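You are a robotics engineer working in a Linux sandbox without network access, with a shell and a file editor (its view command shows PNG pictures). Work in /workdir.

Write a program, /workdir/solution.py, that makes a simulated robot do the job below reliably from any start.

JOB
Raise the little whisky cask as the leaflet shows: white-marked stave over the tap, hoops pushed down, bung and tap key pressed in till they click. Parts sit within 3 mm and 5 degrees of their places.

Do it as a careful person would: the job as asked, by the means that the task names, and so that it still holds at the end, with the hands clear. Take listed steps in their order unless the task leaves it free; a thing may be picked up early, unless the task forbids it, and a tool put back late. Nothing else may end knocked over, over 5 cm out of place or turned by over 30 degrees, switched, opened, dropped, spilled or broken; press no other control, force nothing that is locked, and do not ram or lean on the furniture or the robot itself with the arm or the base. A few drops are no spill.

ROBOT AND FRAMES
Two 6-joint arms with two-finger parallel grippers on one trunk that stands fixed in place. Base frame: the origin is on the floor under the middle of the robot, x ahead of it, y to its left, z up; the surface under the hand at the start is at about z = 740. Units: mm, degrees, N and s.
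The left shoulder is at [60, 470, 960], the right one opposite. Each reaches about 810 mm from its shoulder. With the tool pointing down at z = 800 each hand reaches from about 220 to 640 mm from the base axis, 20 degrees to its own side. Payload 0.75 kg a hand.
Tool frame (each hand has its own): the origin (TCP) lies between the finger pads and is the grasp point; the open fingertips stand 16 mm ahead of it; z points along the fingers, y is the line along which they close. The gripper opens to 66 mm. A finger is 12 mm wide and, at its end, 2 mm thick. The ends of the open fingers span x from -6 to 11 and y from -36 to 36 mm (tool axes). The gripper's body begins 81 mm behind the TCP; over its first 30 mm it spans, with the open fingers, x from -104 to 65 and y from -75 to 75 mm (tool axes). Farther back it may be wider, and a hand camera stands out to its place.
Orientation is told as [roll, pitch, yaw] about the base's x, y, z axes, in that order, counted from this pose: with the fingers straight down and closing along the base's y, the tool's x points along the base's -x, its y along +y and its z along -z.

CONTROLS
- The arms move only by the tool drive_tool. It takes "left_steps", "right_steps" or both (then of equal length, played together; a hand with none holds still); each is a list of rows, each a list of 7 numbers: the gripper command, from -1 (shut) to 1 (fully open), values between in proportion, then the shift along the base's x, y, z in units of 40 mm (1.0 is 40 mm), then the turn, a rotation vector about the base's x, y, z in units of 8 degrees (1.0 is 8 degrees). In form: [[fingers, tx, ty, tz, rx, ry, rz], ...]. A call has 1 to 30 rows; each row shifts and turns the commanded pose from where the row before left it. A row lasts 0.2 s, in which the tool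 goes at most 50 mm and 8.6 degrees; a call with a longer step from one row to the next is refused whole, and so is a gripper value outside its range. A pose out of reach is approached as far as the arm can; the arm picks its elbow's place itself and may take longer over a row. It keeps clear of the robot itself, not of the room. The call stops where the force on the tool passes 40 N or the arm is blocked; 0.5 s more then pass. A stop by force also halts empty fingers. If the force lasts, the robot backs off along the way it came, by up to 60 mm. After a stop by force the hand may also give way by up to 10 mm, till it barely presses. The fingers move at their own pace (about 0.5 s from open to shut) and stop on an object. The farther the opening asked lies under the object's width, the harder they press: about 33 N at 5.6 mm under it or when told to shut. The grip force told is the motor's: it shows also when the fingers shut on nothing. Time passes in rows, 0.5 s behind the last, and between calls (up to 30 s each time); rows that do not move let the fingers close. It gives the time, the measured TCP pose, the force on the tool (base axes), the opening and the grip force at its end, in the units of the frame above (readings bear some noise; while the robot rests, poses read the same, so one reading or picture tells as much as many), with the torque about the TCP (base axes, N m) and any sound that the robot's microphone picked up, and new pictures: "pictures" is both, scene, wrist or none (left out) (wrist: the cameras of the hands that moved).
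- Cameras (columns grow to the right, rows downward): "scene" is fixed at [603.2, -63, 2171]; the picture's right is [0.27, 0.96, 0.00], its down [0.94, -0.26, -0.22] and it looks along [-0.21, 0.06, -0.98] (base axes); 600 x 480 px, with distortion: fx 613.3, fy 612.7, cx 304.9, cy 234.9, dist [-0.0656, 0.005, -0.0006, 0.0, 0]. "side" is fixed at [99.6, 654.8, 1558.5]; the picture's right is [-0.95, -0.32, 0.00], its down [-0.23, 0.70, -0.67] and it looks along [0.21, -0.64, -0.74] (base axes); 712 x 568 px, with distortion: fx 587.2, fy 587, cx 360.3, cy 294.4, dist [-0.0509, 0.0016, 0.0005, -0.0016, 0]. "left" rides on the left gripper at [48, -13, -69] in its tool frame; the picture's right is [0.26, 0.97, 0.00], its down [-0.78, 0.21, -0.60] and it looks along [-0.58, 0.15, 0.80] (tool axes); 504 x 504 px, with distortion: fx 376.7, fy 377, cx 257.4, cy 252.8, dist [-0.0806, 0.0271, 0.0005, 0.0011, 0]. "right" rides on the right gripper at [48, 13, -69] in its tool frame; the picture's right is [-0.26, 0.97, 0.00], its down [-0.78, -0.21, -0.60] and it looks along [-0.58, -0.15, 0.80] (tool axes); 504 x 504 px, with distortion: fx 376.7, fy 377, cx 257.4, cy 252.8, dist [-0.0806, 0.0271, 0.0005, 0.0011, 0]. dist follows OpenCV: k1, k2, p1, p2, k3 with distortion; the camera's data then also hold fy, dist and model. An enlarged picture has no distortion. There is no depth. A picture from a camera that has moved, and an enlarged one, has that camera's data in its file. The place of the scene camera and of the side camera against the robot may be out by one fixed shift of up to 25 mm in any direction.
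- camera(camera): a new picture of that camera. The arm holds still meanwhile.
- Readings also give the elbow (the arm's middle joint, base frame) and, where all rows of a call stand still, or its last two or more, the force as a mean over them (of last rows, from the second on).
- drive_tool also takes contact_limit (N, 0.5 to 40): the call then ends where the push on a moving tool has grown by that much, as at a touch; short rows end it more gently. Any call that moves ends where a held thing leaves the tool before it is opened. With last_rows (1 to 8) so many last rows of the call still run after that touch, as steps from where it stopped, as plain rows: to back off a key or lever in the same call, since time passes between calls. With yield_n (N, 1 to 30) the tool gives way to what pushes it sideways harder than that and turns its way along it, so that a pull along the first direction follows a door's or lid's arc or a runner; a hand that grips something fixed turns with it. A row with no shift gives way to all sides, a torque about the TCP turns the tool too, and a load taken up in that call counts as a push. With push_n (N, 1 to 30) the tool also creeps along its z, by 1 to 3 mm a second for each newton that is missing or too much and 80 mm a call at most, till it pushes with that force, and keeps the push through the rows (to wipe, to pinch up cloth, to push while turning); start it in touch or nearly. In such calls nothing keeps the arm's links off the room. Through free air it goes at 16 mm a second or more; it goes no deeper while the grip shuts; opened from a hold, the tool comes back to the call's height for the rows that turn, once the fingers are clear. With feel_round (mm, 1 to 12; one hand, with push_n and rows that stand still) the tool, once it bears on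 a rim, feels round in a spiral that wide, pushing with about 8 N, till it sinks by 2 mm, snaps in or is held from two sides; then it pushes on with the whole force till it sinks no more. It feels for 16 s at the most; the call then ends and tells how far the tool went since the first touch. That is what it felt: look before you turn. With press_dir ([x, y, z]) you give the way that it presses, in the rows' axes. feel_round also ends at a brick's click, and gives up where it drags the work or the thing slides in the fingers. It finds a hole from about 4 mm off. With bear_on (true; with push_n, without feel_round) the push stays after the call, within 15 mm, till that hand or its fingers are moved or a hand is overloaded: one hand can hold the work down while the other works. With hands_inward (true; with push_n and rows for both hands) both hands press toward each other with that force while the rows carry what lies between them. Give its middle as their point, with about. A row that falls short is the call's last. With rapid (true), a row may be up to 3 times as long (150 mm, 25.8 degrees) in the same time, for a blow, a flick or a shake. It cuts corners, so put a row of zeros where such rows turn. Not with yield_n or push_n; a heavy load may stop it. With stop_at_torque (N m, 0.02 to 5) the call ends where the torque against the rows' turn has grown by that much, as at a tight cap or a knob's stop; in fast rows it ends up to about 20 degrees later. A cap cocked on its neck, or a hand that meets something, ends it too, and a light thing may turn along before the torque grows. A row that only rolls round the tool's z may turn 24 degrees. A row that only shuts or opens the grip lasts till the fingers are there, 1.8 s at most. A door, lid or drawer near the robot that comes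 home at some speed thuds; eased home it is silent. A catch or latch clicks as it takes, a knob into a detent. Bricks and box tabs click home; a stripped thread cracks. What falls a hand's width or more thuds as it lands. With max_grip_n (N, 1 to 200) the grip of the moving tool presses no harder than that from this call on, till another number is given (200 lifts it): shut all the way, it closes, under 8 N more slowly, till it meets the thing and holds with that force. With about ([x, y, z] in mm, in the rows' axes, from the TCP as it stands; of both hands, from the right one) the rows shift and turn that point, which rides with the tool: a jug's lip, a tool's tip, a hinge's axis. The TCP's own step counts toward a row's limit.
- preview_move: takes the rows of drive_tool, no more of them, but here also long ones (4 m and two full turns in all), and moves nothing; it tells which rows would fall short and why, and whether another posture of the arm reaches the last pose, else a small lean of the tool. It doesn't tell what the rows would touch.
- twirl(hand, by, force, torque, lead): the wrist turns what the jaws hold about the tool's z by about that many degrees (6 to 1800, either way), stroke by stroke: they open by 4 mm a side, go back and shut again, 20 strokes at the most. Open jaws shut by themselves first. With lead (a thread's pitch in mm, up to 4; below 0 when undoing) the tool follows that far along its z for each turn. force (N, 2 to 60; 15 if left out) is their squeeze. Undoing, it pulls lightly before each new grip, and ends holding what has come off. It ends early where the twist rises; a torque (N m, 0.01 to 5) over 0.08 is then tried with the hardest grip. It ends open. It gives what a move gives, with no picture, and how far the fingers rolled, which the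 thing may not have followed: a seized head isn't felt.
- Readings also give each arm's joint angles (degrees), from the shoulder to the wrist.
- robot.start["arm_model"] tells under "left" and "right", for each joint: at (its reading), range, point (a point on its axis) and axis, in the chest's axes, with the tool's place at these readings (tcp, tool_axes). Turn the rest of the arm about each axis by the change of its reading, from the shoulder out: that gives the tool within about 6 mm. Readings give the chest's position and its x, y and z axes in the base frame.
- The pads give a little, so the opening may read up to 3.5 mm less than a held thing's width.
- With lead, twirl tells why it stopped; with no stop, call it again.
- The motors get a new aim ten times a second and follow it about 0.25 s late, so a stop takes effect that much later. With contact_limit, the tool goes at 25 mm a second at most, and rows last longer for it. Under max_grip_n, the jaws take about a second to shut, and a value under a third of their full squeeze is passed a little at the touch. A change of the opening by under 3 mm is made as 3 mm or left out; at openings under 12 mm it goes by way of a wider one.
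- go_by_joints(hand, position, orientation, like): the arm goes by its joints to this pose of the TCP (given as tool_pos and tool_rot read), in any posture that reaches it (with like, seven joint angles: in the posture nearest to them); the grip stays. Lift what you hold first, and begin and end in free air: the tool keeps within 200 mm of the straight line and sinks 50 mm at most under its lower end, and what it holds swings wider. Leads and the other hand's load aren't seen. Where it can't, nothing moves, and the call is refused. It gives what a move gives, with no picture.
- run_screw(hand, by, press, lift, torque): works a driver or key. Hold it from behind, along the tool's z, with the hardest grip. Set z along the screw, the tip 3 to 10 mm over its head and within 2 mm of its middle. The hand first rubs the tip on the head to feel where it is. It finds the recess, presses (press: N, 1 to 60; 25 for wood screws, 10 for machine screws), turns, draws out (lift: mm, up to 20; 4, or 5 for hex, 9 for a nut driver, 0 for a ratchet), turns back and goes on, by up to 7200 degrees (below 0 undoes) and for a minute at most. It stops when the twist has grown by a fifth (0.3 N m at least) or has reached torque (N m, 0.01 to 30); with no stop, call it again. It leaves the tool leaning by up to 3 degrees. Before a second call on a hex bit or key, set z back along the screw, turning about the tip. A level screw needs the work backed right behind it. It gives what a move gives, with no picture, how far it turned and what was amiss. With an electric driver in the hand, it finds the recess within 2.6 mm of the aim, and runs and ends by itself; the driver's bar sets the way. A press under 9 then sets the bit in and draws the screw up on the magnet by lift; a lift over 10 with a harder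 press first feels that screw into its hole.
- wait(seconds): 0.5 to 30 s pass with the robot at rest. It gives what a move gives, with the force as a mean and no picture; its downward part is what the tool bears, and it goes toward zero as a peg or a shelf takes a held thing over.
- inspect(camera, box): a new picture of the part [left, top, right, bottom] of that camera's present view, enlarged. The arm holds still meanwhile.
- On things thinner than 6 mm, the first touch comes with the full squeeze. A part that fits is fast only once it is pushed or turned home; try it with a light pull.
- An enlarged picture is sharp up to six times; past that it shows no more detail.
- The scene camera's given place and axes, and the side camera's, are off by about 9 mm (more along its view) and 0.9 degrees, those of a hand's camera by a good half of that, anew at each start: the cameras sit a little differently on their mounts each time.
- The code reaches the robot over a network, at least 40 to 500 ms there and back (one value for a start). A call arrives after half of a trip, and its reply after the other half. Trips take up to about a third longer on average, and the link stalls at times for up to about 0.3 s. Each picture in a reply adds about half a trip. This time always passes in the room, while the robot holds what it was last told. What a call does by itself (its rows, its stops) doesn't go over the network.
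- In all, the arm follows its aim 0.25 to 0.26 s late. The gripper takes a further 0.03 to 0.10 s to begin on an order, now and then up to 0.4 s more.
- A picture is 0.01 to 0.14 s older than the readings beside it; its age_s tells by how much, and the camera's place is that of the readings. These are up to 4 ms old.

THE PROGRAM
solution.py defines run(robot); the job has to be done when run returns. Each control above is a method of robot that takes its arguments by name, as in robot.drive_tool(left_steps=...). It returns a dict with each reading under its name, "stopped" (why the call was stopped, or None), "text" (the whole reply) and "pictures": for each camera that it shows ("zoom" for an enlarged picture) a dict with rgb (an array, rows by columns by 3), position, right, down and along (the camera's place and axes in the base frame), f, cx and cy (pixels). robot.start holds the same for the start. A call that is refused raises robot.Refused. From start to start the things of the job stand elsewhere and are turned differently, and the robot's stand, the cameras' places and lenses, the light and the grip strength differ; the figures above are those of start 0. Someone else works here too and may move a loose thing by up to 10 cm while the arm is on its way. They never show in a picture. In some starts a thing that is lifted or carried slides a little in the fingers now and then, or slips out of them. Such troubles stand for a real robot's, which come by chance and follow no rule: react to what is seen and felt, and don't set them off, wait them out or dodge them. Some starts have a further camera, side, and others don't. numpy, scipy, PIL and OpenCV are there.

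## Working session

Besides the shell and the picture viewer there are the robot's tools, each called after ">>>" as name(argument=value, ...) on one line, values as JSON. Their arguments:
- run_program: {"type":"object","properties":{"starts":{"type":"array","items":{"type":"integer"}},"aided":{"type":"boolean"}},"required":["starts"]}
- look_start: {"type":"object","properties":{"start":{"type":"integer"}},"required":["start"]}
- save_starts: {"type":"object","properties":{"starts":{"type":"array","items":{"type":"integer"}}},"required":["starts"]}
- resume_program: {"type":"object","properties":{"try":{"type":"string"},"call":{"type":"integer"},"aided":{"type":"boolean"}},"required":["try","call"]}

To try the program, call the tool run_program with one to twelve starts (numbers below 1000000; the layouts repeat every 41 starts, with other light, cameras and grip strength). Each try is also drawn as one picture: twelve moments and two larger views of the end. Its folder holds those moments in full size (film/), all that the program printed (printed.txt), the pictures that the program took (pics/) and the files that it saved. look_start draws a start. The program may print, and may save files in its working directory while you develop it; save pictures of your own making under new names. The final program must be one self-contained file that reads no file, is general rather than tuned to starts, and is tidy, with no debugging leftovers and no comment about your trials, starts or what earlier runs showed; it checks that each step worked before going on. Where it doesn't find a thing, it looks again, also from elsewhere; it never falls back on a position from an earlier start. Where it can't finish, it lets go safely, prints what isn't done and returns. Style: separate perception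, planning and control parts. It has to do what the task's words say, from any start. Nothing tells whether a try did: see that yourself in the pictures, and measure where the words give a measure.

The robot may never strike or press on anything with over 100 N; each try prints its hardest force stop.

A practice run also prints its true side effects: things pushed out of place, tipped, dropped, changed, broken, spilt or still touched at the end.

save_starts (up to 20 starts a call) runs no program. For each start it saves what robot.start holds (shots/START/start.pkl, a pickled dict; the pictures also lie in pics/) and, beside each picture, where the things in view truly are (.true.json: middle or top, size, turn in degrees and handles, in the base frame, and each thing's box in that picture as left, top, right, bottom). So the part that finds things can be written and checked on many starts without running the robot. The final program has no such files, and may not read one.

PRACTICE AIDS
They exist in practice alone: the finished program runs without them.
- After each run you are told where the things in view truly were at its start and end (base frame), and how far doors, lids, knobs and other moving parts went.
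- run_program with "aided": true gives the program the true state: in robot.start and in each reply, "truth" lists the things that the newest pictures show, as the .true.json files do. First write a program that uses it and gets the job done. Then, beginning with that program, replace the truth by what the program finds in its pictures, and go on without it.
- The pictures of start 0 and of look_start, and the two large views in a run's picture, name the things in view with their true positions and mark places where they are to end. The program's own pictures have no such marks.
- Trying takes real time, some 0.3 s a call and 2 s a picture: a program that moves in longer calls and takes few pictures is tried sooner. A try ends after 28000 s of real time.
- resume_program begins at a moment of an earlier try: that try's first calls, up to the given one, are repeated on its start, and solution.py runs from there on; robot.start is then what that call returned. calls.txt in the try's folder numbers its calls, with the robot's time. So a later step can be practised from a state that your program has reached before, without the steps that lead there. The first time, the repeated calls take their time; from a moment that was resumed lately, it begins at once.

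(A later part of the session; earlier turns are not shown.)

```bash
cd /workdir; cat src/35_calibration.py src/40_things.py src/50_paths.py
```

```text
# ======================================================================================
# Perception: finding the bench, and calibrating the arms on it
# ======================================================================================

def find_bench(shot, staves):
    """The bench's pose in the frame that the shot's pose is told in, or None.

    The liner's round top is looked for all over the table.  The rim under it then tells how the
    camera is tilted, and the tap and the rack tell how the bench is turned.
    """
    told = shot.pose
    top = np.vstack([circle(48.7, BASE.TOP, 40), circle(11.8, BASE.NECK, 10), circle(9.0, BASE.NECK, 8)])
    pixels = grid(np.arange(30, 480, 3), np.arange(30, 480, 3))
    centres = np.vstack([shot.on_level(pixels, BASE.TOP + doubt) for doubt in (-25, 0, 25)])
    centres = centres[np.linalg.norm(centres - told.t, axis=1) < 700]
    scores, _ = edge_scores(shot, top, Pose().shifted(centres - BASE.TOP * EZ), 2.0)
    things, best = FIXTURES + [(stave.shape, stave.pose) for stave in staves], (0.5, None)
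    for centre in centres[peaks(scores, shot.project(centres), 30, 4)]:
        shot.pose = told
        bench = Pose(t=centre - BASE.TOP * EZ)
        fit = fit_edges([(shot, np.c_[bench(top[:, :3]), top[:, 3:]])], centre, (20, 20, 20), (6, 4, 3), np.eye(6)[:3])
        bench, centre = bench.shifted(fit.step), centre + fit.step
        rim = np.vstack([circle(77.1, BASE.RIM, 60), circle(68.7, BASE.RIM, 60), circle(77.1, 46.6, 60)])
        rim = rim[unhidden(rim[:, :3], bench.local(told.t), BASE.solids)]
        tilted = bench.turned(grid(span(9, 0.75), span(9, 0.75), [0]), centre)
        bench = tilted[edge_scores(shot, rim, tilted, 1.5)[0].argmax()]
        turns = []
        for yaw in range(0, 360, 20):
            shot.pose = (bench @ standing(0, 0, 0, yaw)).inverse() @ told
            edges, near = seen_edges(shot, things, clipped=False)[::3], span(10, 0.5)
            score = edge_scores(shot, edges, Pose().turned(np.outer(near, EZ), 0), 2.0)[0]
            turns.append((score.max(), yaw + near[score.argmax()]))
        for _, yaw in sorted(turns)[:-3:-1]:
            shot.pose = (bench @ standing(0, 0, 0, yaw)).inverse() @ told
            fit = locate_camera(shot, things, (), (15, 15, 15, 3, 3, 3), 12)
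            if fit.count > 300 and fit.support > best[0]:
                best = fit.support, told @ shot.pose.inverse()
        if best[1] is not None:
            break
    shot.pose = told
    return best[1]


def root_of(information):
    values, vectors = np.linalg.eigh(information)
    return (vectors * np.sqrt(np.maximum(values, 0))).T


def loosened(information, slack):
    """What is left of the information if the value itself wanders by the slack."""
    return np.linalg.solve(np.eye(len(slack)) + information * np.square(slack), information)


class Calibration:
    """Fits an arm's joint offsets, camera mount and stand to all its sightings of the bench."""
    OFFSET_SPREAD = np.array([2, 1.5, 2, 4, 3, 4.0])

    def __init__(self, arm):
        self.arm, self.sightings, self.mounts, self.covariance = arm, [], [], 100 * np.eye(18)

    def see_fingers(self, shot):
        mount, fit = find_mount(shot, self.arm.chain.tool(self.arm.q), self.arm.width)
        if fit.support > 0.5 or not self.mounts:
            self.mounts.append((mount, loosened(fit.information, [0.2] * 3 + [0.1] * 3) + np.diag([0.005] * 3 + [1.0] * 3)))
            if not self.sightings:
                self.arm.mount = mount

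    def see_bench(self, camera, information):
        self.sightings.append((self.arm.q, camera, root_of(loosened(information, [0.25] * 3 + [0.04] * 3))))
        for _ in range(4 if len(self.sightings) < 6 else 2):
            self.improve()

    def sensitivity(self, q):
        """The camera's poses in these postures, and their steps for a step of each unknown."""
        arm = self.arm
        tools = arm.tool_at(q)
        cameras = tools @ arm.mount
        J = np.zeros((len(q), 6, 18))
        J[:, :, :6] = np.kron(np.eye(2), arm.stand.R) @ arm.chain.jacobian(q + arm.offsets, arm.stand.local(cameras.t))
        J[:, :3, 6:9] = J[:, 3:, 9:12] = tools.R
        J[:, :, 12:] = np.eye(6)
        J[:, :3, 15:] = np.cross(np.eye(3), cameras.t[:, None]).swapaxes(1, 2) * RAD
        return cameras, J

    def doubt(self, q):
        """About how far off (mm) things in front of the camera may seem in these postures."""
        J = self.sensitivity(np.atleast_2d(q))[1] * np.array([1, 1, 1, 3, 3, 3])[:, None]
        return np.sqrt((J @ self.covariance * J).sum((1, 2)))

    def improve(self):
        arm = self.arm
        q, seen, roots = zip(*self.sightings)
        cameras, J = self.sensitivity(np.array(q))
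        misses = rotated(np.array(roots), cameras.step_to(Pose.stack(seen)))
        sizes = np.linalg.norm(misses, axis=1)
        weights = 1 / np.hypot(1, sizes / max(3.0, 2 * np.median(sizes) if len(q) > 5 else 1e9))
        rows, targets = list(np.array(roots) @ J * weights[:, None, None]), list(misses * weights[:, None])
        for mount, information in self.mounts:
            rows.append(root_of(information) @ np.eye(18)[6:12])
            targets.append(root_of(information) @ arm.mount.step_to(mount))
        rows += [np.eye(18)[:6] / self.OFFSET_SPREAD[:, None], np.eye(18)[14:17] / [[1.5], [0.15], [0.15]]]
        level = np.r_[arm.stand.inverse().t[2] - TABLE, np.cross(arm.stand.R[:, 2], EZ)[:2] / RAD]
        targets += [-arm.offsets / self.OFFSET_SPREAD, level / [1.5, 0.15, 0.15]]
        rows = np.vstack(rows)
        self.covariance = np.linalg.inv(rows.T @ rows)
        step = self.covariance @ rows.T @ np.concatenate(targets)
        arm.offsets, arm.mount = arm.offsets + step[:6], arm.mount.moved(step[6:12])
        arm.stand = arm.stand.turned(step[15:], 0).shifted(step[12:15])


# ======================================================================================
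# Perception: where the loose things are
# ======================================================================================

class Sighting:
    """A pose read from pictures; support is the share that was found of the count of edges expected there."""

    def __init__(self, pose, support=0.0, count=0, contrast=1.0):
        self.pose, self.support, self.count, self.contrast = pose, support, count, contrast
        self.quality = support - 0.6 * (1 - contrast)
        self.merit = (self.quality - 0.25) * np.sqrt(count)
        self.good = self.quality > 0.5 and self.merit > 1.8


def shifts(*directions):
    return np.array([np.r_[direction, 0, 0, 0] for direction in directions], float)


def swing(axis, pivot=(0, 0, 0)):
    """A turn about an axis through a pivot, as a motion about the origin."""
    return np.r_[np.cross(pivot, axis) * RAD, axis][None]


def match(shots, shape, guess, others, motions, spread, trials=()):
    """Fit a shape near a guess.  Motions are in its own frame; trials are mixes of them to start from."""
    motions = np.c_[motions[:, :3] @ guess.R.T, motions[:, 3:] @ guess.R.T]
    step = np.zeros(len(motions))
    if len(trials):
        trials, scores = np.pad(trials, ((0, 0), (0, len(motions) - trials.shape[1]))), np.zeros(len(trials))
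        for shot in shots:
            edges = seen_edges(shot, [(shape, guess)], others, clipped=False)
            if len(edges):
                own = moved_edges(guess.inverse(), edges[::1 + len(edges) // 90])
                scores += edge_scores(shot, own, guess.moved(trials @ motions), 2.0)[0]
        step = trials[np.argmax(scores - 0.01 * np.abs(scores).max() * np.linalg.norm(trials / spread, axis=1))]
    for reaches in ((5, 4), (3, 2)):
        pose = guess.moved(step @ motions)
        views = [(shot, moved_edges(guess @ pose.inverse(), seen_edges(shot, [(shape, pose)], others))) for shot in shots]
        fit = fit_edges(views, guess.t, spread, reaches, motions, step)
        step = fit.step
    return Sighting(guess.moved(step @ motions), fit.support, fit.count)


def best_of(sightings):
    return max(sightings, key=lambda sighting: sighting.merit, default=Sighting(None))


def share_off_cloth(shot, points, blur):
    """For many groups of points: the share that is in view, and the share of those that is not on bare cloth."""
    shown = shot.shows(points)
    mask = cv2.dilate(shot.off_cloth, np.ones((blur, blur), np.uint8))
    columns, rows = np.moveaxis(np.clip(shot.project(points), 0, shot.size - 1).astype(int), -1, 0)
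    return shown.mean(1), (shown * mask[rows, columns]).sum(1) / np.maximum(shown.sum(1), 1)


def scan_table(shot, shape, others, count=3):
    """The poses in which a shape most likely lies on the table, going by one picture."""
    guesses = []
    for rest, sketch in shape.rests:
        rest = rest.shifted(-rest(sketch[:, :3]).mean(0) * (1, 1, 0))
        points = rest(sketch[:, :3])
        level, radius = points[:, 2].mean(), np.linalg.norm(points[:, :2], axis=1).max()
        is_round = shape.period < 180 and rest.R[2, 2] > 0.99
        core = points[::6] if is_round and radius > 40 else circle(3, level, 3)[:, :3]
        spots = table_grid(3 if radius > 40 else 2)
        spots = spots[np.linalg.norm(spots - shot.pose.t, axis=1) < 560]
        shown, filled = share_off_cloth(shot, spots[:, None] + core, 7 if len(core) > 3 else 1)
        spots = spots[(shown > 0.45) & (filled > 0.8)]
        spots = spots[share_off_cloth(shot, spots[:, None] + circle(radius + 12, level, 12)[:, :3], 1)[1] < 0.65]
        if len(core) == 3:
            spots = spots[unhidden(spots + level * EZ, shot.pose.t, [*others, *shot.blockers], 3)]
        if len(spots):
            spot, yaw = grid(range(len(spots)), np.arange(0, 360, 360 if is_round else 12 if radius < 40 else 4)).T
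            poses = Pose(about_z(yaw), spots[spot.astype(int)])
            scores, shown = edge_scores(shot, sketch, poses @ rest, 2.0)
            scores = scores / np.maximum(shown, 0.7 * len(sketch))
            features = np.c_[poses.t, 12 * poses.R[:, :2, 0]]
            guesses += [(scores[best], poses[best] @ rest) for best in peaks(scores, features, 12, count)]
    return [pose for score, pose in sorted(guesses, key=lambda guess: -guess[0])[:count] if score > 0.15]


def find_leaflet(shots):
    """The pose of the leaflet's foot, from where the cloth ends; None if that is not clear."""
    half = LEAFLET_WIDTH / 2
    paper = line((5, -half, 0), (5, half, 0), 24)[:, :3]
    cloth = np.vstack([paper[1::2] - 10 * EX, grid([5], np.outer((-1, 1), half + np.array([8, 22, 36])).ravel(), [0])])
    area, votes = grid(np.arange(150, 370, 2), np.arange(-450, 450, 2), [0]), 0
    for shot in shots:
        shown, filled = share_off_cloth(shot, area[:, None], 1)
        votes = votes + np.array([shown, shown * (1 - filled)]) * unhidden(area, shot.pose.t, shot.blockers)
    covered = np.where(votes[0] > 0, np.where(votes[1] > 0.3 * votes[0], -1, 1), 0).reshape(110, 450)
    x, y, yaw = grid(np.arange(200, 315, 3), span(180, 8), span(9, 0.75)).T
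    poses = Pose(about_z(yaw), np.c_[x, y, 0 * x])
    on_paper, on_cloth = (covered[tuple(((poses(points)[..., :2] - (150, -450)) // 2).astype(int).T)].mean(0) for points in (paper, cloth))
    scores = on_paper - on_cloth
    return poses[scores.argmax()] if scores.max() > 1.2 else None


def contrast(shots, shape, pose, others):
    """Near 1 if the shape's silhouette differs from the cloth and the cloth shows round it."""
    inside, around = [], []
    clouds = [pose(solid.corners) for solid in shape.solids]
    for shot in shots:
        clear = (shot.free > 0) & ~shot.silhouette([solid.corners for solid in [*others, *shot.blockers]], 2)
        inside += shot.off_cloth[clear & shot.silhouette(clouds)].tolist()
        around += shot.off_cloth[clear & shot.silhouette(clouds, 5) & ~shot.silhouette(clouds, 2)].tolist()
    return np.mean(inside) - np.mean(around) if inside and around else 0.0


def on_the_table(shots, shape, guess, others, doubt):
    """A thing on the table, looked for within doubt (mm) of a guess."""
    x, y, up = guess.R
    middle = shape.skin.mean(0)
    motions = np.vstack([shifts(x, y), swing(up, middle), shifts(up), swing(x, middle), swing(y, middle)])
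    is_round = shape.period < 180 and up[2] > 0.99
    step = max(0.7, doubt / 9)
    trials = grid(span(doubt, step), span(doubt, step), [0] if is_round else span(12, 3))
    found = match(shots, shape, guess, others, motions, (doubt, doubt, 0.01 if is_round else 8, 0.4, 0.2, 0.2), trials)
    return Sighting(found.pose, found.support, found.count, contrast(shots, shape, found.pose, others))


IN_GROOVE = np.vstack([shifts(EX), swing(EX), shifts(EZ, EY), swing(EZ), swing(EY)])


def stave_in_groove(shots, place, others):
    """A stave at its place may lean on the liner as it should, stand upright, lean out, or sit on the rim."""
    spread, trials = (3, 0.6, 0.4, 0.6, 2, 0.15), grid(span(4, 1), span(1, 0.33))
    seated = match(shots, STAVE, stave_seat(place), others, IN_GROOVE, spread, grid(span(4, 1)))
    if seated.support > 0.72 and seated.good:
        return seated
    guesses = [stave_seat(place, 0, 0.5, lean) for lean in (2.5, 0, -3.5, -7)] + [stave_seat(place, BASE.RIM - BASE.FLOOR, 5, 7.5)]
    other = best_of(match(shots, STAVE, guess, others, IN_GROOVE, spread, trials) for guess in guesses)
    return other if other.support > seated.support + 0.12 and other.merit > seated.merit else seated


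def stave_in_slot(shots, guess, others):
    return match(shots, STAVE, guess, others, IN_GROOVE, (0.7, 1.0, 0.3, 0.5, 1.5, 0.2), grid(span(1, 1), span(6, 0.33)))


def on_the_cask(shots, thing, others):
    """A thing at its home, or held up over it, perhaps askew."""
    shape, home = thing.shape, thing.home
    motions = np.vstack([shifts(EZ), swing(EX), swing(EY), swing(EZ), shifts(EX, EY)])
    tilts, yaws = span(9 if shape in HOOPS or shape is LID else 0, 1.5), span(15 if shape is KEY else 0, 3)
    spread = (4, 5, 5, 8 if shape is KEY else 0.01, 1.5, 1.5)
    heights = np.arange(0, CASK_TOP + 5 - home.t[2] if shape in HOOPS else 17, 8)
    found = best_of(match(shots, shape, home.shifted(height * EZ), others, motions, spread, grid(span(5, 1), tilts, tilts, yaws))
                    for height in heights)
    found.pose = max(alike(shape, found.pose), key=lambda pose: pose.R[:, 0] @ thing.pose.R[:, 0])
    return found


def at_rest(shots, thing, others):
    """A resting thing, looked for about where it is believed to be."""
    if thing.on_table:
        return on_the_table(shots, thing.shape, thing.pose, others, 6)
    if thing.shape is not STAVE:
        return on_the_cask(shots, thing, others)
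    place = groove_place(thing.pose)
    return stave_in_slot(shots, thing.pose, others) if place is None else stave_in_groove(shots, place, others)


def whiteness(shots, stave):
    """How pale a stave's top is; wood has far less blue than red."""
    top = stave.pose([(x, 0, STAVE.LENGTH) for x in (-6, 0, 6)])
    hues = [shot.sample(shot.hue, shot.project(top)).mean(0) for shot in shots
            if shot.shows(top).all() and unhidden(top, shot.pose.t, shot.blockers).all()]
    return np.median([hue[2] / hue[0] for hue in hues] or [0])


def in_the_fingers(shots, arm, others):
    """A held thing may have slid along the pads and swung between them; a hoop also droops."""
    x, y, z = arm.grip.R.T
    pad, shape = arm.grip(PAD), arm.held.shape
    lever = np.linalg.norm(shape.skin - pad, axis=1).max()
    droops = shape in HOOPS
    motions = np.vstack([swing(y, pad), shifts(x, z), swing(x, pad), swing(z, pad), shifts(y)])
    spread = (6, 3, 3, 5 if droops else 0.7, 3 if droops else 1.5, 0.6)
    if droops:
        trials = grid(span(9, 1.5), [0], span(3, 1.5), span(10, 1), span(4, 1))
    else:
        trials = grid(span(12, min(3, 100 / lever)), span(6, 1.2), span(6, 1.2))
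    return match(shots, shape, arm.held.pose, others, motions, spread, trials)

# ======================================================================================
# Planning: clearance and free paths
# ======================================================================================

class Room:
    """Tells how much room an arm, with this opening and load, has in given postures."""
    PLENTY = 40.0

    def __init__(self, arm, solids, width, load=(), other=None):
        self.arm, self.width, self.load = arm, width, load
        self.solids = list(solids) + KEEP_OUT
        self.lows = np.array([solid.low for solid in self.solids])
        self.highs = np.array([solid.high for solid in self.solids])
        self.other = None
        if other is not None:
            centres, radii = other.balls(other.q, other.width)
            coarse = (radii > 0) | (np.arange(len(radii)) % 9 == 0)
            self.other = centres[coarse], np.maximum(radii[coarse], 8) + (40 if other.held else 10)

    def at(self, q, plenty=PLENTY, tips_on_table=False):
        centres, radii = self.arm.balls(np.atleast_2d(q), self.width, self.load)
        count = len(centres)
        centres, radii = centres.reshape(-1, 3), np.tile(radii, count)
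        low, high = (centres - (radii + plenty)[:, None]).T, (centres + (radii + plenty)[:, None]).T
        room = np.minimum(plenty, centres[:, 2] - radii + (np.where(radii > 0, -4, 3) if tips_on_table else 0))
        for index in np.flatnonzero(((self.lows < high.max(1)) & (self.highs > low.min(1))).all(1)):
            solid = self.solids[index]
            near = np.flatnonzero((low[2] < solid.high[2]) & (low[1] < solid.high[1]) & (high[1] > solid.low[1])
                                  & (low[0] < solid.high[0]) & (high[0] > solid.low[0]))
            room[near] = np.minimum(room[near], solid.gap(centres[near]) - radii[near])
        if self.other is not None:
            some = np.flatnonzero((radii > 0) | (np.arange(len(radii)) % 5 == 0))
            room[some] = np.minimum(room[some], (cdist(centres[some], self.other[0]) - self.other[1]).min(1) - radii[some])
        return room.reshape(count, -1).min(1)


JOINT_LEVERS = np.array([8.0, 8.0, 6.0, 4.0, 4.0, 2.0])


def travel(a, b):
    """About how far (mm) the hand goes between two postures."""
    return np.linalg.norm((a - b) * JOINT_LEVERS, axis=-1)


def between(a, b, spacing):
    return a + (b - a) * np.linspace(0, 1, int(travel(a, b) / spacing) + 2)[:, None]


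def stepping_stones(arm, ends, dice, count=700):
    """Postures to pass through: near a path's ends, round the cask, and anywhere between."""
    share = np.clip(dice.uniform(-0.6, 1.6, (count, 1)), 0, 1)
    mixed = ends[0] + share * (ends[1] - ends[0])
    tools = Pose(about_z(dice.uniform(-180, 180, count) * (dice.random(count) < 0.5)), np.zeros(3)) @ arm.tool_at(mixed)
    shifts = (dice.normal(0, 1, (count, 3)) + 0.7 * EZ) * dice.choice([25, 50, 100], (count, 1))
    drawn_in = np.clip(mixed + dice.normal(0, 15, (count, 6)) + (0, -30, 25, 0, 0, 0), JOINT_LOW + 4, JOINT_HIGH - 4)
    stones = np.vstack([arm.joints_for(tools.shifted(shifts), 3), drawn_in[:count // 5]])
    stones = stones[np.isfinite(stones[:, 0])]
    return stones[np.argsort(travel(stones[:, None], ends).sum(1) * dice.uniform(1, 1.4, len(stones)))]


def find_path(room, start, goal):
    """Postures to go through by the joints, as far from everything as can be; None if there is no way."""
    ends = np.array([start, goal])
    at_ends, dice = room.at(ends), np.random.default_rng(0)

    def passable(q):
        needed = np.minimum(wanted, (at_ends - 2 + 0.1 * np.maximum(travel(q[:, None], ends) - 30, 0)).min(1))
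        return room.at(q, wanted) >= needed

    def open_way(a, b):
        return all(passable(between(a, b, spacing)).all() for spacing in (70, max(wanted * 0.6, 6)))

    def straightened(path):
        kept = [0]
        while kept[-1] < len(path) - 1:
            ahead = range(len(path) - 1, kept[-1] + 1, -1)
            kept.append(next((k for k in ahead if open_way(path[kept[-1]], path[k])), kept[-1] + 1))
        return [path[k] for k in kept[1:]]

    for wanted in (24, 16, 10, 6):
        if open_way(start, goal):
            return [goal]
        trees = [[[start]], [[goal]]]
        stones = stepping_stones(room.arm, ends, dice)
        for stone in stones[passable(stones)]:
            reached = []
            for tree in trees:
                branch = tree[travel(np.array([path[-1] for path in tree]), stone).argmin()]
                if open_way(branch[-1], stone):
                    tree.append(branch + [stone])
                    reached.append(branch)
            if len(reached) == 2:
                return straightened(reached[0] + [stone] + reached[1][::-1])
    return None
```

```bash
cd /workdir; cat src/55_routes.py src/57_views.py src/60_servo.py
```

```text
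# ======================================================================================
# Planning: grips, and routes from station to station
# ======================================================================================

FINGER_FACE = np.vstack([np.linspace((8, 0, 16.4), (17.6, 0, -31), 100), np.linspace((-1.7, 0, 16.4), (-18.9, 0, -31), 100)])

Grip = collections.namedtuple("Grip", "pose width opening cost")


def pinches(edge, up, across, tilts, bite, width, opening, cost=0.0):
    """Grips that close along across over an edge.  The fingers lean by each tilt and reach bite below the edge."""
    along, grips = np.cross(across, up), []
    for tilt, side in itertools.product(tilts, (1, -1)):
        R = axes_from(turn(across * tilt) @ -up, side * across)
        heights, offsets = FINGER_FACE @ R.T @ up, FINGER_FACE @ R.T @ along
        touching = offsets[heights < heights.min() + bite]
        origin = edge - up * (heights.min() + bite) - along * (touching.min() + touching.max()) / 2
        grips.append(Grip(Pose(R, origin), width, opening, cost + 0.6 * (tilt / 60) ** 2))
    return grips


@functools.cache
def grips_for(shape):
    """The ways to hold a shape; a grip's pose is the tool's in the shape's frame."""
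    if shape is STAVE:
        bites = (14, 20, 0), (10.5, 18, 0.4), (7.5, 16, 1.0)
        spots = [(0, span(65, 5))] + [(x, np.r_[-65:-34:5, 35:66:5]) for x in (-3.5, 3.5)]
        by_top = [pinches((x, 0, STAVE.LENGTH), EZ, EY, tilts, bite, STAVE.THICKNESS, opening, cost + abs(x) / 10)
                  for bite, opening, cost in bites for x, tilts in spots]
        by_edges = [pinches((0, 4.5 * side, 124), side * EY, EX, (-40, 0, 40), 7.5, 28, 42, 3) for side in (-1, 1)]
        return sum(by_top + by_edges, [])
    if shape is LID:
        return pinches(LID.TOP * EZ, EZ, EY, span(50, 10), 13.5, 2 * LID.COLLAR, 48)
    if shape is BUNG:
        return [grip for opening, cost in ((44, 0), (35, 1))
                for grip in pinches(BUNG.TOP * EZ, EZ, EY, span(50, 10), 13.5, 2 * BUNG.RADIUS, opening, cost)]
    if shape is KEY:
        lying = [pinches(KEY.middle + KEY.THICKNESS / 2 * EY, KEY.rests[0][0].R[2], EX, (-40, -20, 0, 20, 30, 35, 38, 41), 7.5,
                         KEY.WIDTH, opening, cost) for opening, cost in ((52, 0), (43, 1))]
        return sum(lying, []) + pinches(KEY.TOP * EZ, EZ, EX, span(45, 15), 12, KEY.WIDTH, 52)
    up, outward = turn(-LEAN * EY) @ EZ, turn(-LEAN * EY) @ EX
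    return pinches((shape.top_radius, 0, shape.HEIGHT), up, outward, span(50, 10), 8.5, shape.WALL, 14)


def seated(grip, meant):
    """A grip once the pads have squared and centred the thing; along them it stays as it was."""
    step = Pose().step_to(meant.inverse() @ grip)
    return meant @ Pose().moved(step * (1, 0, 1, 0, 1, 0))


class Station:
    """Where a thing can be let go: its poses on the way there, first in free air and then in touch.

    With a force, the last bit of the way has to be pressed.
    """

    def __init__(self, above, down, force=0):
        self.above, self.down, self.force = above, down[:-1] if force else down, force
        self.way, self.pose = above + down, down[-1]


def groove_station(place, pose=None):
    lift = 40 if place == 0 else 21
    down = [stave_seat(place, lift, -2, 3), stave_seat(place, 0, -2, 3), stave_seat(place)] if pose is None else [pose]
    return Station([stave_seat(place, lift, 13, 3), stave_seat(place, lift, 3, 3)], down)


def stations_at(shape, pose):
    """The stations for a thing that rests in this pose, one for each of its symmetries."""
    if shape is STAVE and groove_place(pose) is not None:
        return [groove_station(groove_place(pose), pose)]
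    over_cask = shape in HOOPS and length(pose.t[:2]) < 60
    lift = max(52, CASK_TOP + 25 - pose.t[2]) if over_cask else 52
    return [Station([same.shifted(lift * EZ)], [same]) for same in alike(shape, pose)]


def home_stations(thing):
    """The stations from which a thing gets to its home."""
    def station(pose):
        if thing.shape in HOOPS:
            pose = Pose(pose.R, (0, 0, CASK_TOP - 3.5))
            return Station([pose.shifted(26 * EZ), pose.shifted(8 * EZ)], [pose])
        depth = {LID: LID.UNDERSIDE, BUNG: BUNG.SHANK, KEY: KEY.SHANK}[thing.shape]
        heights = depth + 20, depth + 4, depth - 6, 0
        poses = [pose.shifted(height * EZ) for height in heights]
        return Station(poses[:2], poses[2:], 12 if thing.shape is LID else 30)

    if thing.shape is STAVE:
        return [groove_station(groove_place(thing.home))]
    return [station(pose) for pose in alike(thing.shape, thing.home)]


def standoff(tool):
    """Where the empty hand waits, wide open, before it goes in to this pose."""
    back = tool.shifted(-22 * tool.R[..., 2])
    return back.shifted(np.maximum(tool.t[..., 2] + 30 - back.t[..., 2], 62 - back(FINGERTIP)[..., 2])[..., None] * EZ)


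def strain(q):
    """A cost for postures near the joints' limits."""
    return (np.maximum(0, 1 - np.minimum(q - JOINT_LOW, JOINT_HIGH - q) / 25) ** 2).sum(-1)


@functools.cache
def grip_table(shape):
    poses, *numbers = zip(*grips_for(shape))
    return Pose.stack(poses), *np.array(numbers, float)


def grip_costs(arm, shape, station, solids):
    """What each grip costs this arm at a station: infinite if out of reach or without room."""
    poses, widths, openings, costs = grip_table(shape)
    tools = [pose @ poses for pose in station.way]
    waiting = standoff(tools[-1])
    halfway = Pose(waiting.R, (waiting.t + 2 * tools[-1].t) / 3)
    postures = arm.joints_for(Pose.stack([*tools, halfway, waiting]), 4)
    costs = np.nan_to_num(costs / 2 + 0.4 * strain(postures).max(0), nan=np.inf)
    for width, opening in set(zip(widths, openings)):
        least = np.where(np.isfinite(costs) & (widths == width) & (openings == opening), 8.0, np.nan)
        for stage, gap, less in ((-3, opening, 0), (-3, width, -0.5), (-2, opening, 0), (-1, 66, 3), (0, width, 2)):
            some = np.flatnonzero(least > 0.7)
            if len(some):
                least[some] = np.minimum(least[some], Room(arm, solids, gap).at(postures[stage, some], 8, tips_on_table=True) - less)
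        costs += np.where(least <= 0.7, np.inf, 0.1 * np.fmax(4 - least, 0) ** 2)
    return costs


Move = collections.namedtuple("Move", "arm grip start end")


def cheapest_route(arms, shape, starts, relays, goals, costs_at):
    """(cost, moves) from a start to a goal, by way of relays if need be.  Each of them is a list of stations."""
    stops = [starts, *relays, goals]
    tables = [np.array([[costs_at(arm, station) for arm in arms] for station in stop]) for stop in stops]
    least = np.array([table.min(0).ravel() for table in tables])
    pairs = least[:, None] + least[None]
    total, previous = dijkstra(pairs.min(2) + 2, indices=0, return_predecessors=True)
    here, moves = len(stops) - 1, []
    while previous[here] >= 0:
        arm, grip = divmod(pairs[previous[here], here].argmin(), len(grips_for(shape)))
        start, end = (stops[k][tables[k][:, arm, grip].argmin()] for k in (previous[here], here))
        moves.insert(0, Move(arms[arm], grips_for(shape)[grip], start, end))
        here = previous[here]
    return total[-1], moves


def table_relays(world, thing):
    """Free spots on the table, handy for both arms, where a thing can be laid down to be taken anew."""
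    rest = max((rest for rest, _ in thing.shape.rests), key=lambda rest: rest.R[2] @ thing.pose.R[2])
    rest = rest.shifted(-rest(thing.shape.skin).mean(0) * (1, 1, 0))
    radius = max(np.linalg.norm(rest(thing.shape.skin)[:, :2], axis=1).max(), 42)
    spots = grid(np.arange(radius - 185, 232 - radius, 8), np.arange(radius - 350, 390 - radius, 8), [0])
    for solid in world.solids([thing]):
        spots = spots[solid.gap(spots + solid.centre * EZ) > radius + 8]
    spots = spots[sorted(set(peaks(-cdist(spots, world.shoulders()).max(1), spots, 70, 7)))] if len(spots) else spots
    yaws = [0] if thing.shape.period < 180 and rest.R[2, 2] > 0.99 else range(0, 360, 30)
    return [stations_at(thing.shape, standing(*spot, yaw) @ rest) for spot in spots for yaw in yaws]


def upright_relays(world, stave):
    """The free places in the groove and slots in the rack."""
    taken = np.array([other.pose.t for other in world.staves if other.pose is not None] + [stave_seat(0).t])
    stations = [groove_station(place) for place in range(12)]
    stations += [stations_at(STAVE, RACK_POSE @ RACK.slot(index))[0] for index in range(12) if stave.pose.R[2, 2] < 0.9]
    return [[station] for station in stations if cdist([station.pose.t], taken).min() > 18]


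def route_home(world, thing, arms):
    """The moves that bring a thing from where it rests to its home."""
    solids = world.solids([thing]) + ([] if thing.on_table else [LOOSE_LAYER])
    costs_at = functools.cache(lambda arm, station: grip_costs(arm, thing.shape, station, solids))
    starts, goals = stations_at(thing.shape, thing.pose), home_stations(thing)
    relays = upright_relays(world, thing) if thing.shape is STAVE else []
    cost, moves = cheapest_route(arms, thing.shape, starts, relays, goals, costs_at)
    if cost > 5 and thing.on_table:
        cost, moves = cheapest_route(arms, thing.shape, starts, relays + table_relays(world, thing), goals, costs_at)
    return moves


def stave_order(world, marked):
    """The (stave, place) pairs in an order in which the arms can reach them all.

    The ring is taken apart in thought, the handiest place first, and raised the other way round.
    """
    arms = world.arms
    slots = {stations_at(STAVE, stave.pose)[0]: stave for stave in world.staves if stave is not marked}
    at_slots = {(arm, station): grip_costs(arm, STAVE, station, world.solids([stave]))
                for station, stave in slots.items() for arm in arms}
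    for costs in at_slots.values():
        costs += 0.007 * np.isfinite(costs).sum()
    grooves, filled, order = [groove_station(place) for place in range(12)], set(range(12)), []

    @functools.cache
    def at_groove(arm, place, neighbours):
        solids = world.solids() + [STAVE.solids[0].placed(stave_seat(other)) for other in neighbours]
        return grip_costs(arm, STAVE, grooves[place], solids)

    def costs_at(arm, station):
        if station in slots:
            return at_slots[arm, station]
        place = grooves.index(station)
        return at_groove(arm, place, frozenset(others & {(place + side) % 12 for side in (-1, 1)}))

    for _ in range(11):
        options = []
        for place in filled - {0}:
            others = filled - {place}
            relays = [[grooves[free]] for free in range(12) if free not in filled]
            cost, moves = cheapest_route(arms, STAVE, list(slots), relays, [grooves[place]], costs_at)
            beside = sum((place + side) % 12 in others for side in (-1, 1))
            options.append((cost + 0.6 * (place < 6) + 0.3 * beside, place, moves))
        _, place, moves = min(options, key=lambda option: option[0])
        order.append((slots.pop(moves[0].start if moves else next(iter(slots))), place))
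        filled.remove(place)
    return [(marked, 0)] + order[::-1]


# ======================================================================================
# Planning: views, and pushes with the fingertips
# ======================================================================================

AIM_RAY = unit([0, -0.25, 1])


def view_postures(arm, centre, distances, elevations):
    """Postures in which the hand's camera looks at a point through the gap of the open fingers."""
    distance, elevation, azimuth, roll = grid(distances, elevations, np.arange(0, 360, 20), np.arange(0, 360, 30)).T
    R = about_z(azimuth) @ about_y(-90 - elevation) @ about_z(roll)
    cameras = Pose(R @ axes_from(AIM_RAY, EY).T, centre - R[..., 2] * distance[:, None])
    q = arm.joints_for(cameras @ arm.mount.inverse(), 8)
    return q[np.isfinite(q[:, 0])]


def view_distances(shape):
    return np.ptp(shape.skin, axis=0).max() * 0.7 + np.array([130, 180, 250, 330])


def best_view(room, points, solids, distances, elevations, dislike):
    """(cost, posture) for a near view of these points with few of them hidden; dislike rates the camera's places."""
    arm, centre = room.arm, points.mean(0)
    postures = view_postures(arm, centre, distances, elevations)
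    if not len(postures):
        return np.inf, None
    eyes = (arm.tool_at(postures) @ arm.mount).t
    costs = 0.5 * travel(postures, arm.q) + 4 * np.linalg.norm(eyes - centre, axis=1) + dislike(eyes)
    costs += 200 * strain(postures) + 8 * np.maximum(np.abs(postures[:, 3]) - 70, 0)
    order = np.argsort(costs)[:700]
    order = order[room.at(postures[order]) > 25]
    order = order[np.sort(np.unique(np.round(eyes[order]), axis=0, return_index=True)[1])][:50]
    totals = [costs[k] + 2500 * (1 - unhidden(points, eyes[k], solids).mean()) for k in order]
    return (min(totals), postures[order[np.argmin(totals)]]) if totals else (np.inf, None)


def pushing_pose(arm, point, outward, solids):
    """(cost, tool) for the shut fingers to touch a point of the cask's side with their very tip, as steeply as can be."""
    swivel, tilt, roll = grid(span(75, 15), np.arange(15, 71, 5), np.arange(0, 360, 15)).T
    R = about_z(azimuth_of(outward) + swivel) @ about_y(tilt) @ about_z(roll) @ FINGERS_DOWN
    corners = box_corners(-1.7, 8, -2, 2, 16.4) @ R.swapaxes(-1, -2)
    proud = corners @ outward - (corners @ outward).min(1, keepdims=True)
    weights = np.exp(-proud)[..., None]
    tools = Pose(R, point - (corners * weights).sum(1) / weights.sum(1))
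    postures = arm.joints_for(Pose.stack([tools.shifted(out * outward + up * EZ) for out, up in ((4, 2), (22, 12), (-3, -15))]), 5)
    costs = np.nan_to_num((tilt / 30) ** 2 + 0.3 * np.sort(proud)[:, 1] + strain(postures).max(0), nan=np.inf)
    order = np.argsort(costs)[:np.isfinite(costs).sum()]
    room = Room(arm, solids, 0)
    for some in np.array_split(order, len(order) // 100 + 1) if len(order) else ():
        free = some[(room.at(postures[0, some], 8) > 3) & (room.at(postures[1, some], 20) > 12)]
        if len(free):
            return costs[free[0]], tools[free[0]]
    return np.inf, None



# ======================================================================================
# Control: moving the soft arms
# ======================================================================================

class Mishap(Exception):
    """A step did not go as planned."""


ROW_UNITS = np.array([40, 40, 40, 8, 8, 8.0])
ROW_TIME = 0.2
SAG_PER_NM = np.array([0.15, 0.135, 0.11, 0.6, 0.55, 0.6])
FRICTION = np.array([0.17, 0.23, 0.24, 0.14, 0.15, 0.16])
FRICTION_PER_SAG = 0.44
MM_PER_DEGREE = np.array([1, 1, 1, 4, 4, 4.0])


class Servo:
    """Drives one arm.  Its joints sag and stick, so the command has to lead them."""

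    def __init__(self, robot, world, arm):
        self.robot, self.world, self.arm = robot, world, arm
        self.aim, self.aim_known, self.fingers = arm.q, False, 1.0
        self.way, self.trim = np.zeros(6), np.zeros(6)
        self.reply, self.clicked = None, False

    def call(self, control, **arguments):
        try:
            self.reply = getattr(self.robot, control)(**arguments)
        except self.robot.Refused as refusal:
            raise Mishap(f"{control} was refused: {refusal}") from refusal
        for arm in self.world.arms if "left_tool_pos" in self.reply else ():
            arm.read(self.reply)
        self.clicked |= "click" in self.reply["text"].lower()
        if self.reply.get("stopped"):
            self.aim, self.aim_known = self.arm.q, False
            raise Mishap(self.reply["stopped"])

    def sag(self, q):
        tool, points, axes = self.arm.chain.links(q)
        torque = 0
        for mass, centre, joints in ((0.8, points[..., 2, :], 2), (0.65, points[..., 3, :], 3), (0.8, tool((-5, 0, -116)), 6)):
            lever = (np.cross(centre[..., None, :] - points, -EZ) * axes).sum(-1) / 1000
            torque = torque + 9.81 * mass * lever * (np.arange(6) < joints)
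        return SAG_PER_NM * torque

    def friction(self, q):
        return FRICTION + FRICTION_PER_SAG * np.abs(self.sag(q))

    def command_for(self, q):
        return q - self.sag(q) + self.friction(q) * self.way + self.trim

    def take_over(self):
        """Name the commanded pose outright, so that later rows count from a known one."""
        self.way, self.trim = np.zeros(6), np.zeros(6)
        aim = self.command_for(self.arm.q)
        pose = self.arm.chain.tool(aim)
        with contextlib.suppress(Mishap):
            self.call("go_by_joints", hand=self.arm.hand, position=pose.t.tolist(), orientation=angles_of(pose).tolist(),
                      like=np.insert(aim * self.arm.chain.signs, 2, 0).tolist())
            self.aim, self.aim_known = aim, True

    def play(self, aims):
        """Send these commanded postures as rows, in as few calls as can be."""
        chain, fine = self.arm.chain, [self.aim]
        for aim in aims:
            step = chain.tool(fine[-1]).step_to(chain.tool(aim))
            parts = int(max(length(step[:3]) / 44, length(step[3:]) / 8.0)) + 1
            fine += list(np.linspace(fine[-1], aim, parts + 1)[1:])
        poses = chain.tool(np.array(fine))
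        rows = np.c_[np.full(len(fine) - 1, self.fingers), np.round(poses[:-1].step_to(poses[1:]) / ROW_UNITS, 6)]
        for first in range(0, len(rows), 30):
            self.call("drive_tool", **{self.arm.hand + "_steps": rows[first:first + 30].tolist()})
            self.aim = fine[min(first + 30, len(rows))]

    def rest(self, rows):
        self.play([self.aim] * rows)

    def go(self, postures, speed):
        """Through these postures at about this speed (mm/s), easing in and out of each."""
        if not self.aim_known:
            self.take_over()
        aims, here = [], self.arm.q
        for q in postures:
            if not np.isfinite(q).all():
                raise Mishap("a pose is out of reach")
            self.way = np.where(np.abs(q - here) > 0.12, np.sign(q - here), self.way)
            poses = self.arm.chain.tool(np.linspace(here, q, 9))
            steps = poses[:-1].step_to(poses[1:]) * 8
            needed = max(np.linalg.norm(steps[:, :3], axis=1).max() / (speed * ROW_TIME),
                         np.linalg.norm(steps[:, 3:], axis=1).max() / min(7.5, speed / 12))
            pace = np.r_[0.25, 0.65, np.ones(int(needed - 0.8)), 0.65, 0.25] if needed > 1.8 else np.array([0.3, 0.7])
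            aims += list(self.command_for(here + np.outer(np.cumsum(pace) / pace.sum(), q - here)))
            here = q
        self.play(aims + aims[-1:])

    def travel(self, postures, speed=170):
        self.trim = np.zeros(6)
        self.go(postures, speed)

    def line(self, tool, speed):
        """In a straight line to a true tool pose."""
        start = self.arm.tool
        step = start.step_to(tool)
        shares = np.linspace(0, 1, int(length(step[:3]) / 18 + length(step[3:]) / 12) + 2)[1:]
        self.trim *= 0.5
        self.go(self.arm.joints_for(start.moved(np.outer(shares, step))), speed)

    def settle(self, tool, tolerance, points=((0, 0, 0),), weights=(1, 1, 0.5), tries=4):
        """Correct what is left of a move, till these points of the tool's frame are near enough."""
        for _ in range(tries):
            if np.linalg.norm((tool(points) - self.arm.tool(points)) * weights, axis=1).max() < tolerance:
                break
            J = self.arm.jacobian() * MM_PER_DEGREE[:, None]
            miss = self.arm.tool.step_to(tool) * MM_PER_DEGREE
            error = 0.8 * np.linalg.solve(J.T @ J + np.eye(6), J.T @ miss * min(1, 6 / length(miss)))
            way = np.where(np.abs(error) > 0.08, np.sign(error), self.way)
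            aim = self.aim + error + 0.85 * self.friction(self.arm.q) * (way - self.way)
            self.way, self.trim = way, self.trim + error
            self.play([aim, aim])

    def press(self, force, point, depth):
        """Lean harder and harder on a point of the tool's frame, till a click or till it has sunk by depth."""
        arm, start, self.clicked = self.arm, self.arm.tool, False
        with contextlib.suppress(Mishap):
            for share in (0.35, 0.6, 0.8, 1, 1, 1, 1):
                height = arm.tool(point)[2]
                q = arm.joints_for(start.shifted((height - start(point)[2]) * EZ), -5)
                q = q if np.isfinite(q).all() else arm.q
                give = SAG_PER_NM * (arm.jacobian(point)[:3].T @ force) * share / RAD / 1000
                aim = q - self.sag(q) + give + self.friction(q) * np.clip(give / 0.2, -1, 1)
                self.play([*np.linspace(self.aim, aim, 4)[1:], aim])
                sunk = start(point)[2] - arm.tool(point)[2]
                if self.clicked or sunk > depth or (share == 1 and height - arm.tool(point)[2] < 0.7):
                    break
            self.way, self.trim = np.zeros(6), np.zeros(6)
            self.play(np.linspace(self.aim, self.command_for(arm.q), 4)[1:])

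    def open_to(self, width):
        if self.fingers != width / 33 - 1:
            self.fingers = width / 33 - 1
            self.rest(2)

    def shut(self):
        self.fingers = -1.0
        self.rest(3)
```

```bash
cd /workdir; cat src/65_hands.py src/67_lookout.py
```

```text
# ======================================================================================
# Control: what one hand can do
# ======================================================================================

PARKED = np.array([0, -40, 110, 0, 85, 0.0])


class Hand:
    """An arm with its servo and its camera.  Every look at the bench also refines its calibration."""

    def __init__(self, robot, world, arm):
        self.world, self.arm, self.partner, self.width_held = world, arm, None, 0.0
        self.servo, self.calibration = Servo(robot, world, arm), Calibration(arm)
        self.calibration.see_fingers(Shot(robot.start["pictures"][arm.hand]))

    def shoot(self):
        arm = self.arm
        self.servo.call("camera", camera=arm.hand)
        shot = Shot(self.servo.reply["pictures"][arm.hand])
        shot.pose, shot.blockers = arm.tool @ arm.mount, self.partner.arm.solids()
        cover_fingers(shot, arm.tool, arm.width)
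        return shot

    def sight(self, shot):
        """Tie a shot to the bench by the things whose places are sure; False if too little shows."""
        sure = [(thing.shape, thing.pose) for thing in self.world.things if thing.sure]
        others = [solid for thing in self.world.things if not thing.sure for solid in thing.solids()]
        doubt = float(np.clip(self.calibration.doubt(self.arm.q)[0], 1.0, 12))
        told = shot.pose
        fit = locate_camera(shot, FIXTURES + sure, others, [doubt] * 3 + [doubt / 3] * 3, 50 if doubt > 2.5 else 8)
        if fit.support < 0.5 or (fit.support - 0.25) * np.sqrt(fit.count) < 3:
            shot.pose = told
            return False
        self.calibration.see_bench(shot.pose, fit.information)
        return True

    def look(self):
        shot = self.shoot()
        self.sight(shot)
        return shot

    def room(self, shy=True):
        arm = self.arm
        load = arm.grip.local(arm.held.shape.skin) if arm.held else ()
        solids = self.world.solids([arm.held]) + [LOOSE_LAYER]
        return Room(arm, solids, arm.width, load, self.partner.arm if shy else None)

    def move(self, q, speed=170):
        """To a posture through free air; the other hand makes way if it has to."""
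        if not np.isfinite(q).all():
            raise Mishap("a pose is out of reach")
        path = find_path(self.room(shy=False), self.arm.q, q)
        if path is None:
            raise Mishap("there is no free way")
        corners = [self.arm.q] + path
        passed = np.vstack([between(a, b, 25) for a, b in zip(corners, path)])
        if (self.room().at(passed, 25) < self.room(shy=False).at(passed, 25)).any():
            if not self.partner.arm.held and min(travel(self.partner.arm.q, PARKED), travel(q, PARKED)) > 60:
                self.partner.move(PARKED)
            path = find_path(self.room(), self.arm.q, q)
            if path is None:
                raise Mishap("the other arm is in the way")
        self.servo.travel(path, speed)

    def reach(self, tool):
        self.move(self.arm.joints_for(tool))

    def find_the_bench(self):
        """Look about from high over the table's near edge till the cask's stand shows."""
        arm = self.arm
        arm.stand = self.partner.arm.stand
        for x, y in ((0, 0), (-20, -130), (0, 140), (120, 40), (-70, 30), (80, -220), (60, 250), (0, -60), (0, 70)):
            postures = view_postures(arm, (x, y, 130), (350, 390, 430), (45, 55, 65, 75))
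            tools = arm.chain.tool(postures)
            faults = np.maximum(TABLE + 380 - tools.t[:, 2], 0) + np.maximum(tools.t[:, 0] - 340, 0)
            costs = travel(postures, arm.q) + 50 * faults + 2000 * tools.R[:, 2, 2] + 3 * np.linalg.norm(arm.stand(tools.t) - (x, y, 130), axis=1)
            self.move(postures[costs.argmin()])
            shot = self.shoot()
            if len(self.calibration.mounts) < 3:
                self.calibration.see_fingers(Shot(self.servo.reply["pictures"][arm.hand]))
            shot.pose = arm.tool @ arm.mount
            bench = find_bench(shot, self.world.staves)
            if bench is not None:
                arm.stand, shot.pose = bench.inverse() @ arm.stand, bench.inverse() @ shot.pose
                if self.sight(shot):
                    return
        raise Mishap("the cask's stand was not found")

    def calibrate(self):
        """Look at the bench from the postures that the calibration knows least about; the shots taken."""
        arm, dice, shots = self.arm, np.random.default_rng(1), []
        for _ in range(14):
            postures = view_postures(arm, (10, 40, 120), (270, 340), (45, 60, 75))
            postures = postures[(arm.tool_at(postures).R[:, 2, 2] < -0.6) & (np.abs(postures[:, 3]) < 70)]
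            postures = dice.permutation(postures)[:500]
            postures = postures[self.room(shy=False).at(postures) > 30]
            doubts = self.calibration.doubt(postures)
            if doubts.max() < 1.3:
                break
            ways = travel(postures, arm.q)
            self.move(postures[np.argmax(np.minimum(doubts, 6) * (ways > 200) / (1200 + ways))])
            shots.append(self.look())
        return shots

    def take(self, thing, grip):
        """Grip a thing where it rests, after a last look at it."""
        arm, servo = self.arm, self.servo
        servo.open_to(66)
        self.reach(standoff(thing.pose @ grip.pose))
        sighting = at_rest([self.look()], thing, self.world.solids([thing]))
        if sighting.good:
            thing.pose = sighting.pose
        elif thing.on_table and sighting.count > 12 and sighting.contrast < 0.6:
            raise Mishap(f"the {thing.name} is no longer where it was")
        tool = thing.pose @ grip.pose
        servo.open_to(grip.opening)
        if thing.on_table:
            servo.line(tool.shifted(18 * EZ), 60)
            servo.settle(tool.shifted(18 * EZ), 1.2, [PAD], (1, 1, 0.2))
        servo.line(tool, 40)
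        if length(arm.tool(PAD) - tool(PAD)) > 7:
            raise Mishap(f"the fingers do not get round the {thing.name}")
        servo.settle(tool, 1.0, [PAD, *grip.pose.local(thing.shape.marks[:1])], (1, 1, 0.9))
        servo.shut()
        thing.sure, self.width_held = False, grip.width
        arm.held, arm.grip = thing, seated(thing.pose.inverse() @ arm.tool, grip.pose)
        self.feel()

    def feel(self):
        """Make sure by the opening that the thing is between the fingers."""
        arm = self.arm
        if abs(arm.width - self.width_held + 1.5) > 3.5:
            name, arm.held = arm.held.name, None
            raise Mishap(f"the {name} is not in the fingers")

    def carry(self, pose, speed):
        self.servo.line(pose @ self.arm.grip, speed)
        self.feel()

    def lift(self, station):
        for pose in station.above[::-1]:
            self.carry(pose, 50)

    def lower(self, station, nudge=(0, 0, 0)):
        """Bring the held thing down a station's way; False if something holds it up."""
        arm, thing = self.arm, self.arm.held
        marks = arm.grip.local(thing.shape.marks)
        for pose in station.above:
            self.carry(pose.shifted(nudge), 30)
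            self.servo.settle(pose.shifted(nudge) @ arm.grip, 0.9 if pose is station.above[-1] else 2, marks, (1, 1, 0.4))
        for pose in station.down:
            self.carry(pose.shifted(nudge - 1.2 * EZ), 30)
            if thing.pose.t[2] - pose.t[2] > 3.5:
                return False
        if station.force:
            self.servo.press(-station.force * EZ, PAD, thing.pose.t[2] - station.pose.t[2] + 3)
            thing.clicked = self.servo.clicked
        return True

    def let_go(self, opening):
        arm, servo = self.arm, self.servo
        arm.held = None
        servo.open_to(max(opening, arm.width))
        self.back_off(standoff(arm.tool))
        servo.open_to(66)

    def back_off(self, tool):
        """In a straight line to this pose, or as near to it as the arm gets."""
        arm = self.arm
        if np.isfinite(arm.joints_for(tool)).all():
            self.servo.line(tool, 60)
        else:
            J = arm.jacobian() * MM_PER_DEGREE[:, None]
            self.servo.go([arm.q + np.linalg.solve(J.T @ J + np.eye(6), J.T @ (arm.tool.step_to(tool) * MM_PER_DEGREE))], 60)

    def stroke(self, tool, outward, shifts, force=None, depth=0):
        """Touch the cask's side with the shut fingers, go through these shifts of the pose, and perhaps press."""
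        servo = self.servo
        servo.open_to(0)
        self.reach(tool.shifted(22 * outward + 12 * EZ))
        try:
            for shift in shifts:
                servo.line(tool.shifted(shift), 25)
            if force is not None:
                servo.press(force, FINGERTIP, depth)
        finally:
            self.back_off(tool.shifted(22 * outward + 12 * EZ))


# ======================================================================================
# Control: taking the cameras to where they see things
# ======================================================================================

class Lookout:
    def __init__(self, world, hands):
        self.world, self.hands = world, hands

    def view(self, points, distances, elevations, without=(), dislike=lambda eyes: 0):
        """A shot of these points by the empty hand that has the better view."""
        options = []
        for hand in self.hands:
            if not hand.arm.held:
                busy = hand.partner.arm.held is not None
                solids = self.world.solids(without) + (hand.partner.arm.solids() if busy else [])
                options.append((*best_view(hand.room(shy=busy), points, solids, distances, elevations, dislike), hand))
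        _, q, hand = min(options, key=lambda option: option[0])
        if q is None:
            raise Mishap("no camera gets a view")
        hand.move(q)
        hand.servo.open_to(66)
        return hand.look()

    def views_round(self, points, count, distances, elevations, without=()):
        """Shots of these points from sides that lie well apart."""
        shots, centre = [], points.mean(0)

        def dislike(eyes):
            return sum(900 * unit(eyes[:, :2] - centre[:2]) @ unit(shot.pose.t[:2] - centre[:2])
                       + 12 * np.maximum(150 - np.linalg.norm(eyes - shot.pose.t, axis=1), 0) for shot in shots)

        for _ in range(count):
            shots.append(self.view(points, distances, elevations, without, dislike))
        return shots

    def check_grip(self, hand):
        """See with both cameras how the held thing sits in the fingers; False if it does not show there."""
        arm, thing = hand.arm, hand.arm.held
        shots = [hand.look()]

        def dislike(eyes):
            return (1200 * (1 - np.abs(unit(eyes - thing.centre) @ arm.tool.R[:, 0 if thing.shape in HOOPS else 1]))
                    + 12 * np.maximum(150 - np.linalg.norm(eyes - shots[-1].pose.t, axis=1), 0))

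        for _ in range(2):
            with contextlib.suppress(Mishap):
                shots.append(self.view(thing.pose(thing.shape.skin[::3]), view_distances(thing.shape), (10, 25, 40, 55), [thing], dislike))
            sighting = in_the_fingers(shots, arm, self.world.solids([thing]))
            if sighting.good:
                thing.pose, arm.grip = sighting.pose, sighting.pose.inverse() @ arm.tool
                return True
        return False

    def measure(self, thing):
        """Look from two sides where a thing is believed to rest; False if it is not there."""
        elevations = (55, 70, 85) if thing.on_table else (20, 30, 45)
        shots = self.views_round(thing.pose(thing.shape.skin[::3]), 2, view_distances(thing.shape), elevations, [thing])
        sighting = at_rest(shots, thing, self.world.solids([thing]))
        if sighting.good:
            thing.pose = sighting.pose
        return sighting.good

    def measure_ring(self, staves):
        """Look down on the staves in the groove; the ones that could be made out."""
        shots = self.views_round(circle(50, CASK_TOP + 1, 12)[:, :3], 2, (210, 250, 300), (50, 62))
        return [stave for stave in staves if self.update(shots, stave)]

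    def update(self, shots, thing):
        sighting = at_rest(shots, thing, self.world.solids([thing]))
        if sighting.good:
            thing.pose = sighting.pose
        return sighting.good

    def search_table(self, things, near):
        """Look over the table, beginning near a point, till these things are found."""
        for thing in things:
            thing.pose = None
        for elevations in ((70, 85), (50, 60)):
            unseen = table_grid(20).astype(float) + 8 * EZ
            unseen = unseen[np.min([solid.gap(unseen) for solid in FIXTURE_SOLIDS], axis=0) > 10]
            for _ in range(22):
                missing = [thing for thing in things if thing.pose is None]
                if not missing or not len(unseen):
                    break
                first = unseen[np.linalg.norm(unseen - near, axis=1).argmin()]
                patch = np.linalg.norm(unseen - first, axis=1) < 130
                near, seen = unseen[patch].mean(0), np.linalg.norm(unseen - first, axis=1) < 30
                with contextlib.suppress(Mishap):
                    shot = self.view(unseen[patch][::3], (300, 350, 400, 450), elevations)
                    self.pick_out(shot, missing)
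                    seen |= (shot.shows(unseen[:, None] + circle(18, 0, 4)[:, :3]).all(1) & (cdist(unseen, [shot.pose.t])[:, 0] < 480)
                             & unhidden(unseen, shot.pose.t, self.world.solids(self.world.loose) + shot.blockers, 6))
                unseen = unseen[~seen]

    def pick_out(self, shot, things):
        """Whatever in this shot looks like one of the things gets a closer look."""
        for thing in things:
            others = self.world.solids()
            guesses = scan_table(shot, thing.shape, others) if thing.pose is None else []
            likely = best_of(on_the_table([shot], thing.shape, guess, others, 3) for guess in guesses)
            if likely.quality > 0.42 and likely.contrast > 0.65:
                points = likely.pose(thing.shape.skin[::3])
                closer = self.view(points, view_distances(thing.shape), (55, 70, 85))
                rivals = [rival for rival in things if rival.pose is None and (rival is thing or {rival.shape, thing.shape} <= {*HOOPS})]
                found = {rival: best_of(on_the_table([closer], rival.shape, guess, others, 4)
                                        for guess in [likely.pose] + scan_table(closer, rival.shape, others)
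                                        if length(guess.t - likely.pose.t) < 60) for rival in rivals}
                best = max(found, key=lambda rival: found[rival].quality)
                if found[best].good:
                    best.pose = found[best].pose

    def find(self, thing, *poses):
        """Find a resting thing: in one of the poses in which it may be, or else somewhere on the table."""
        for pose in poses:
            thing.pose = pose
            if self.measure(thing):
                return
        self.search_table([thing], poses[0].t)
        if thing.pose is None:
            raise Mishap(f"the {thing.name} was not found")
```

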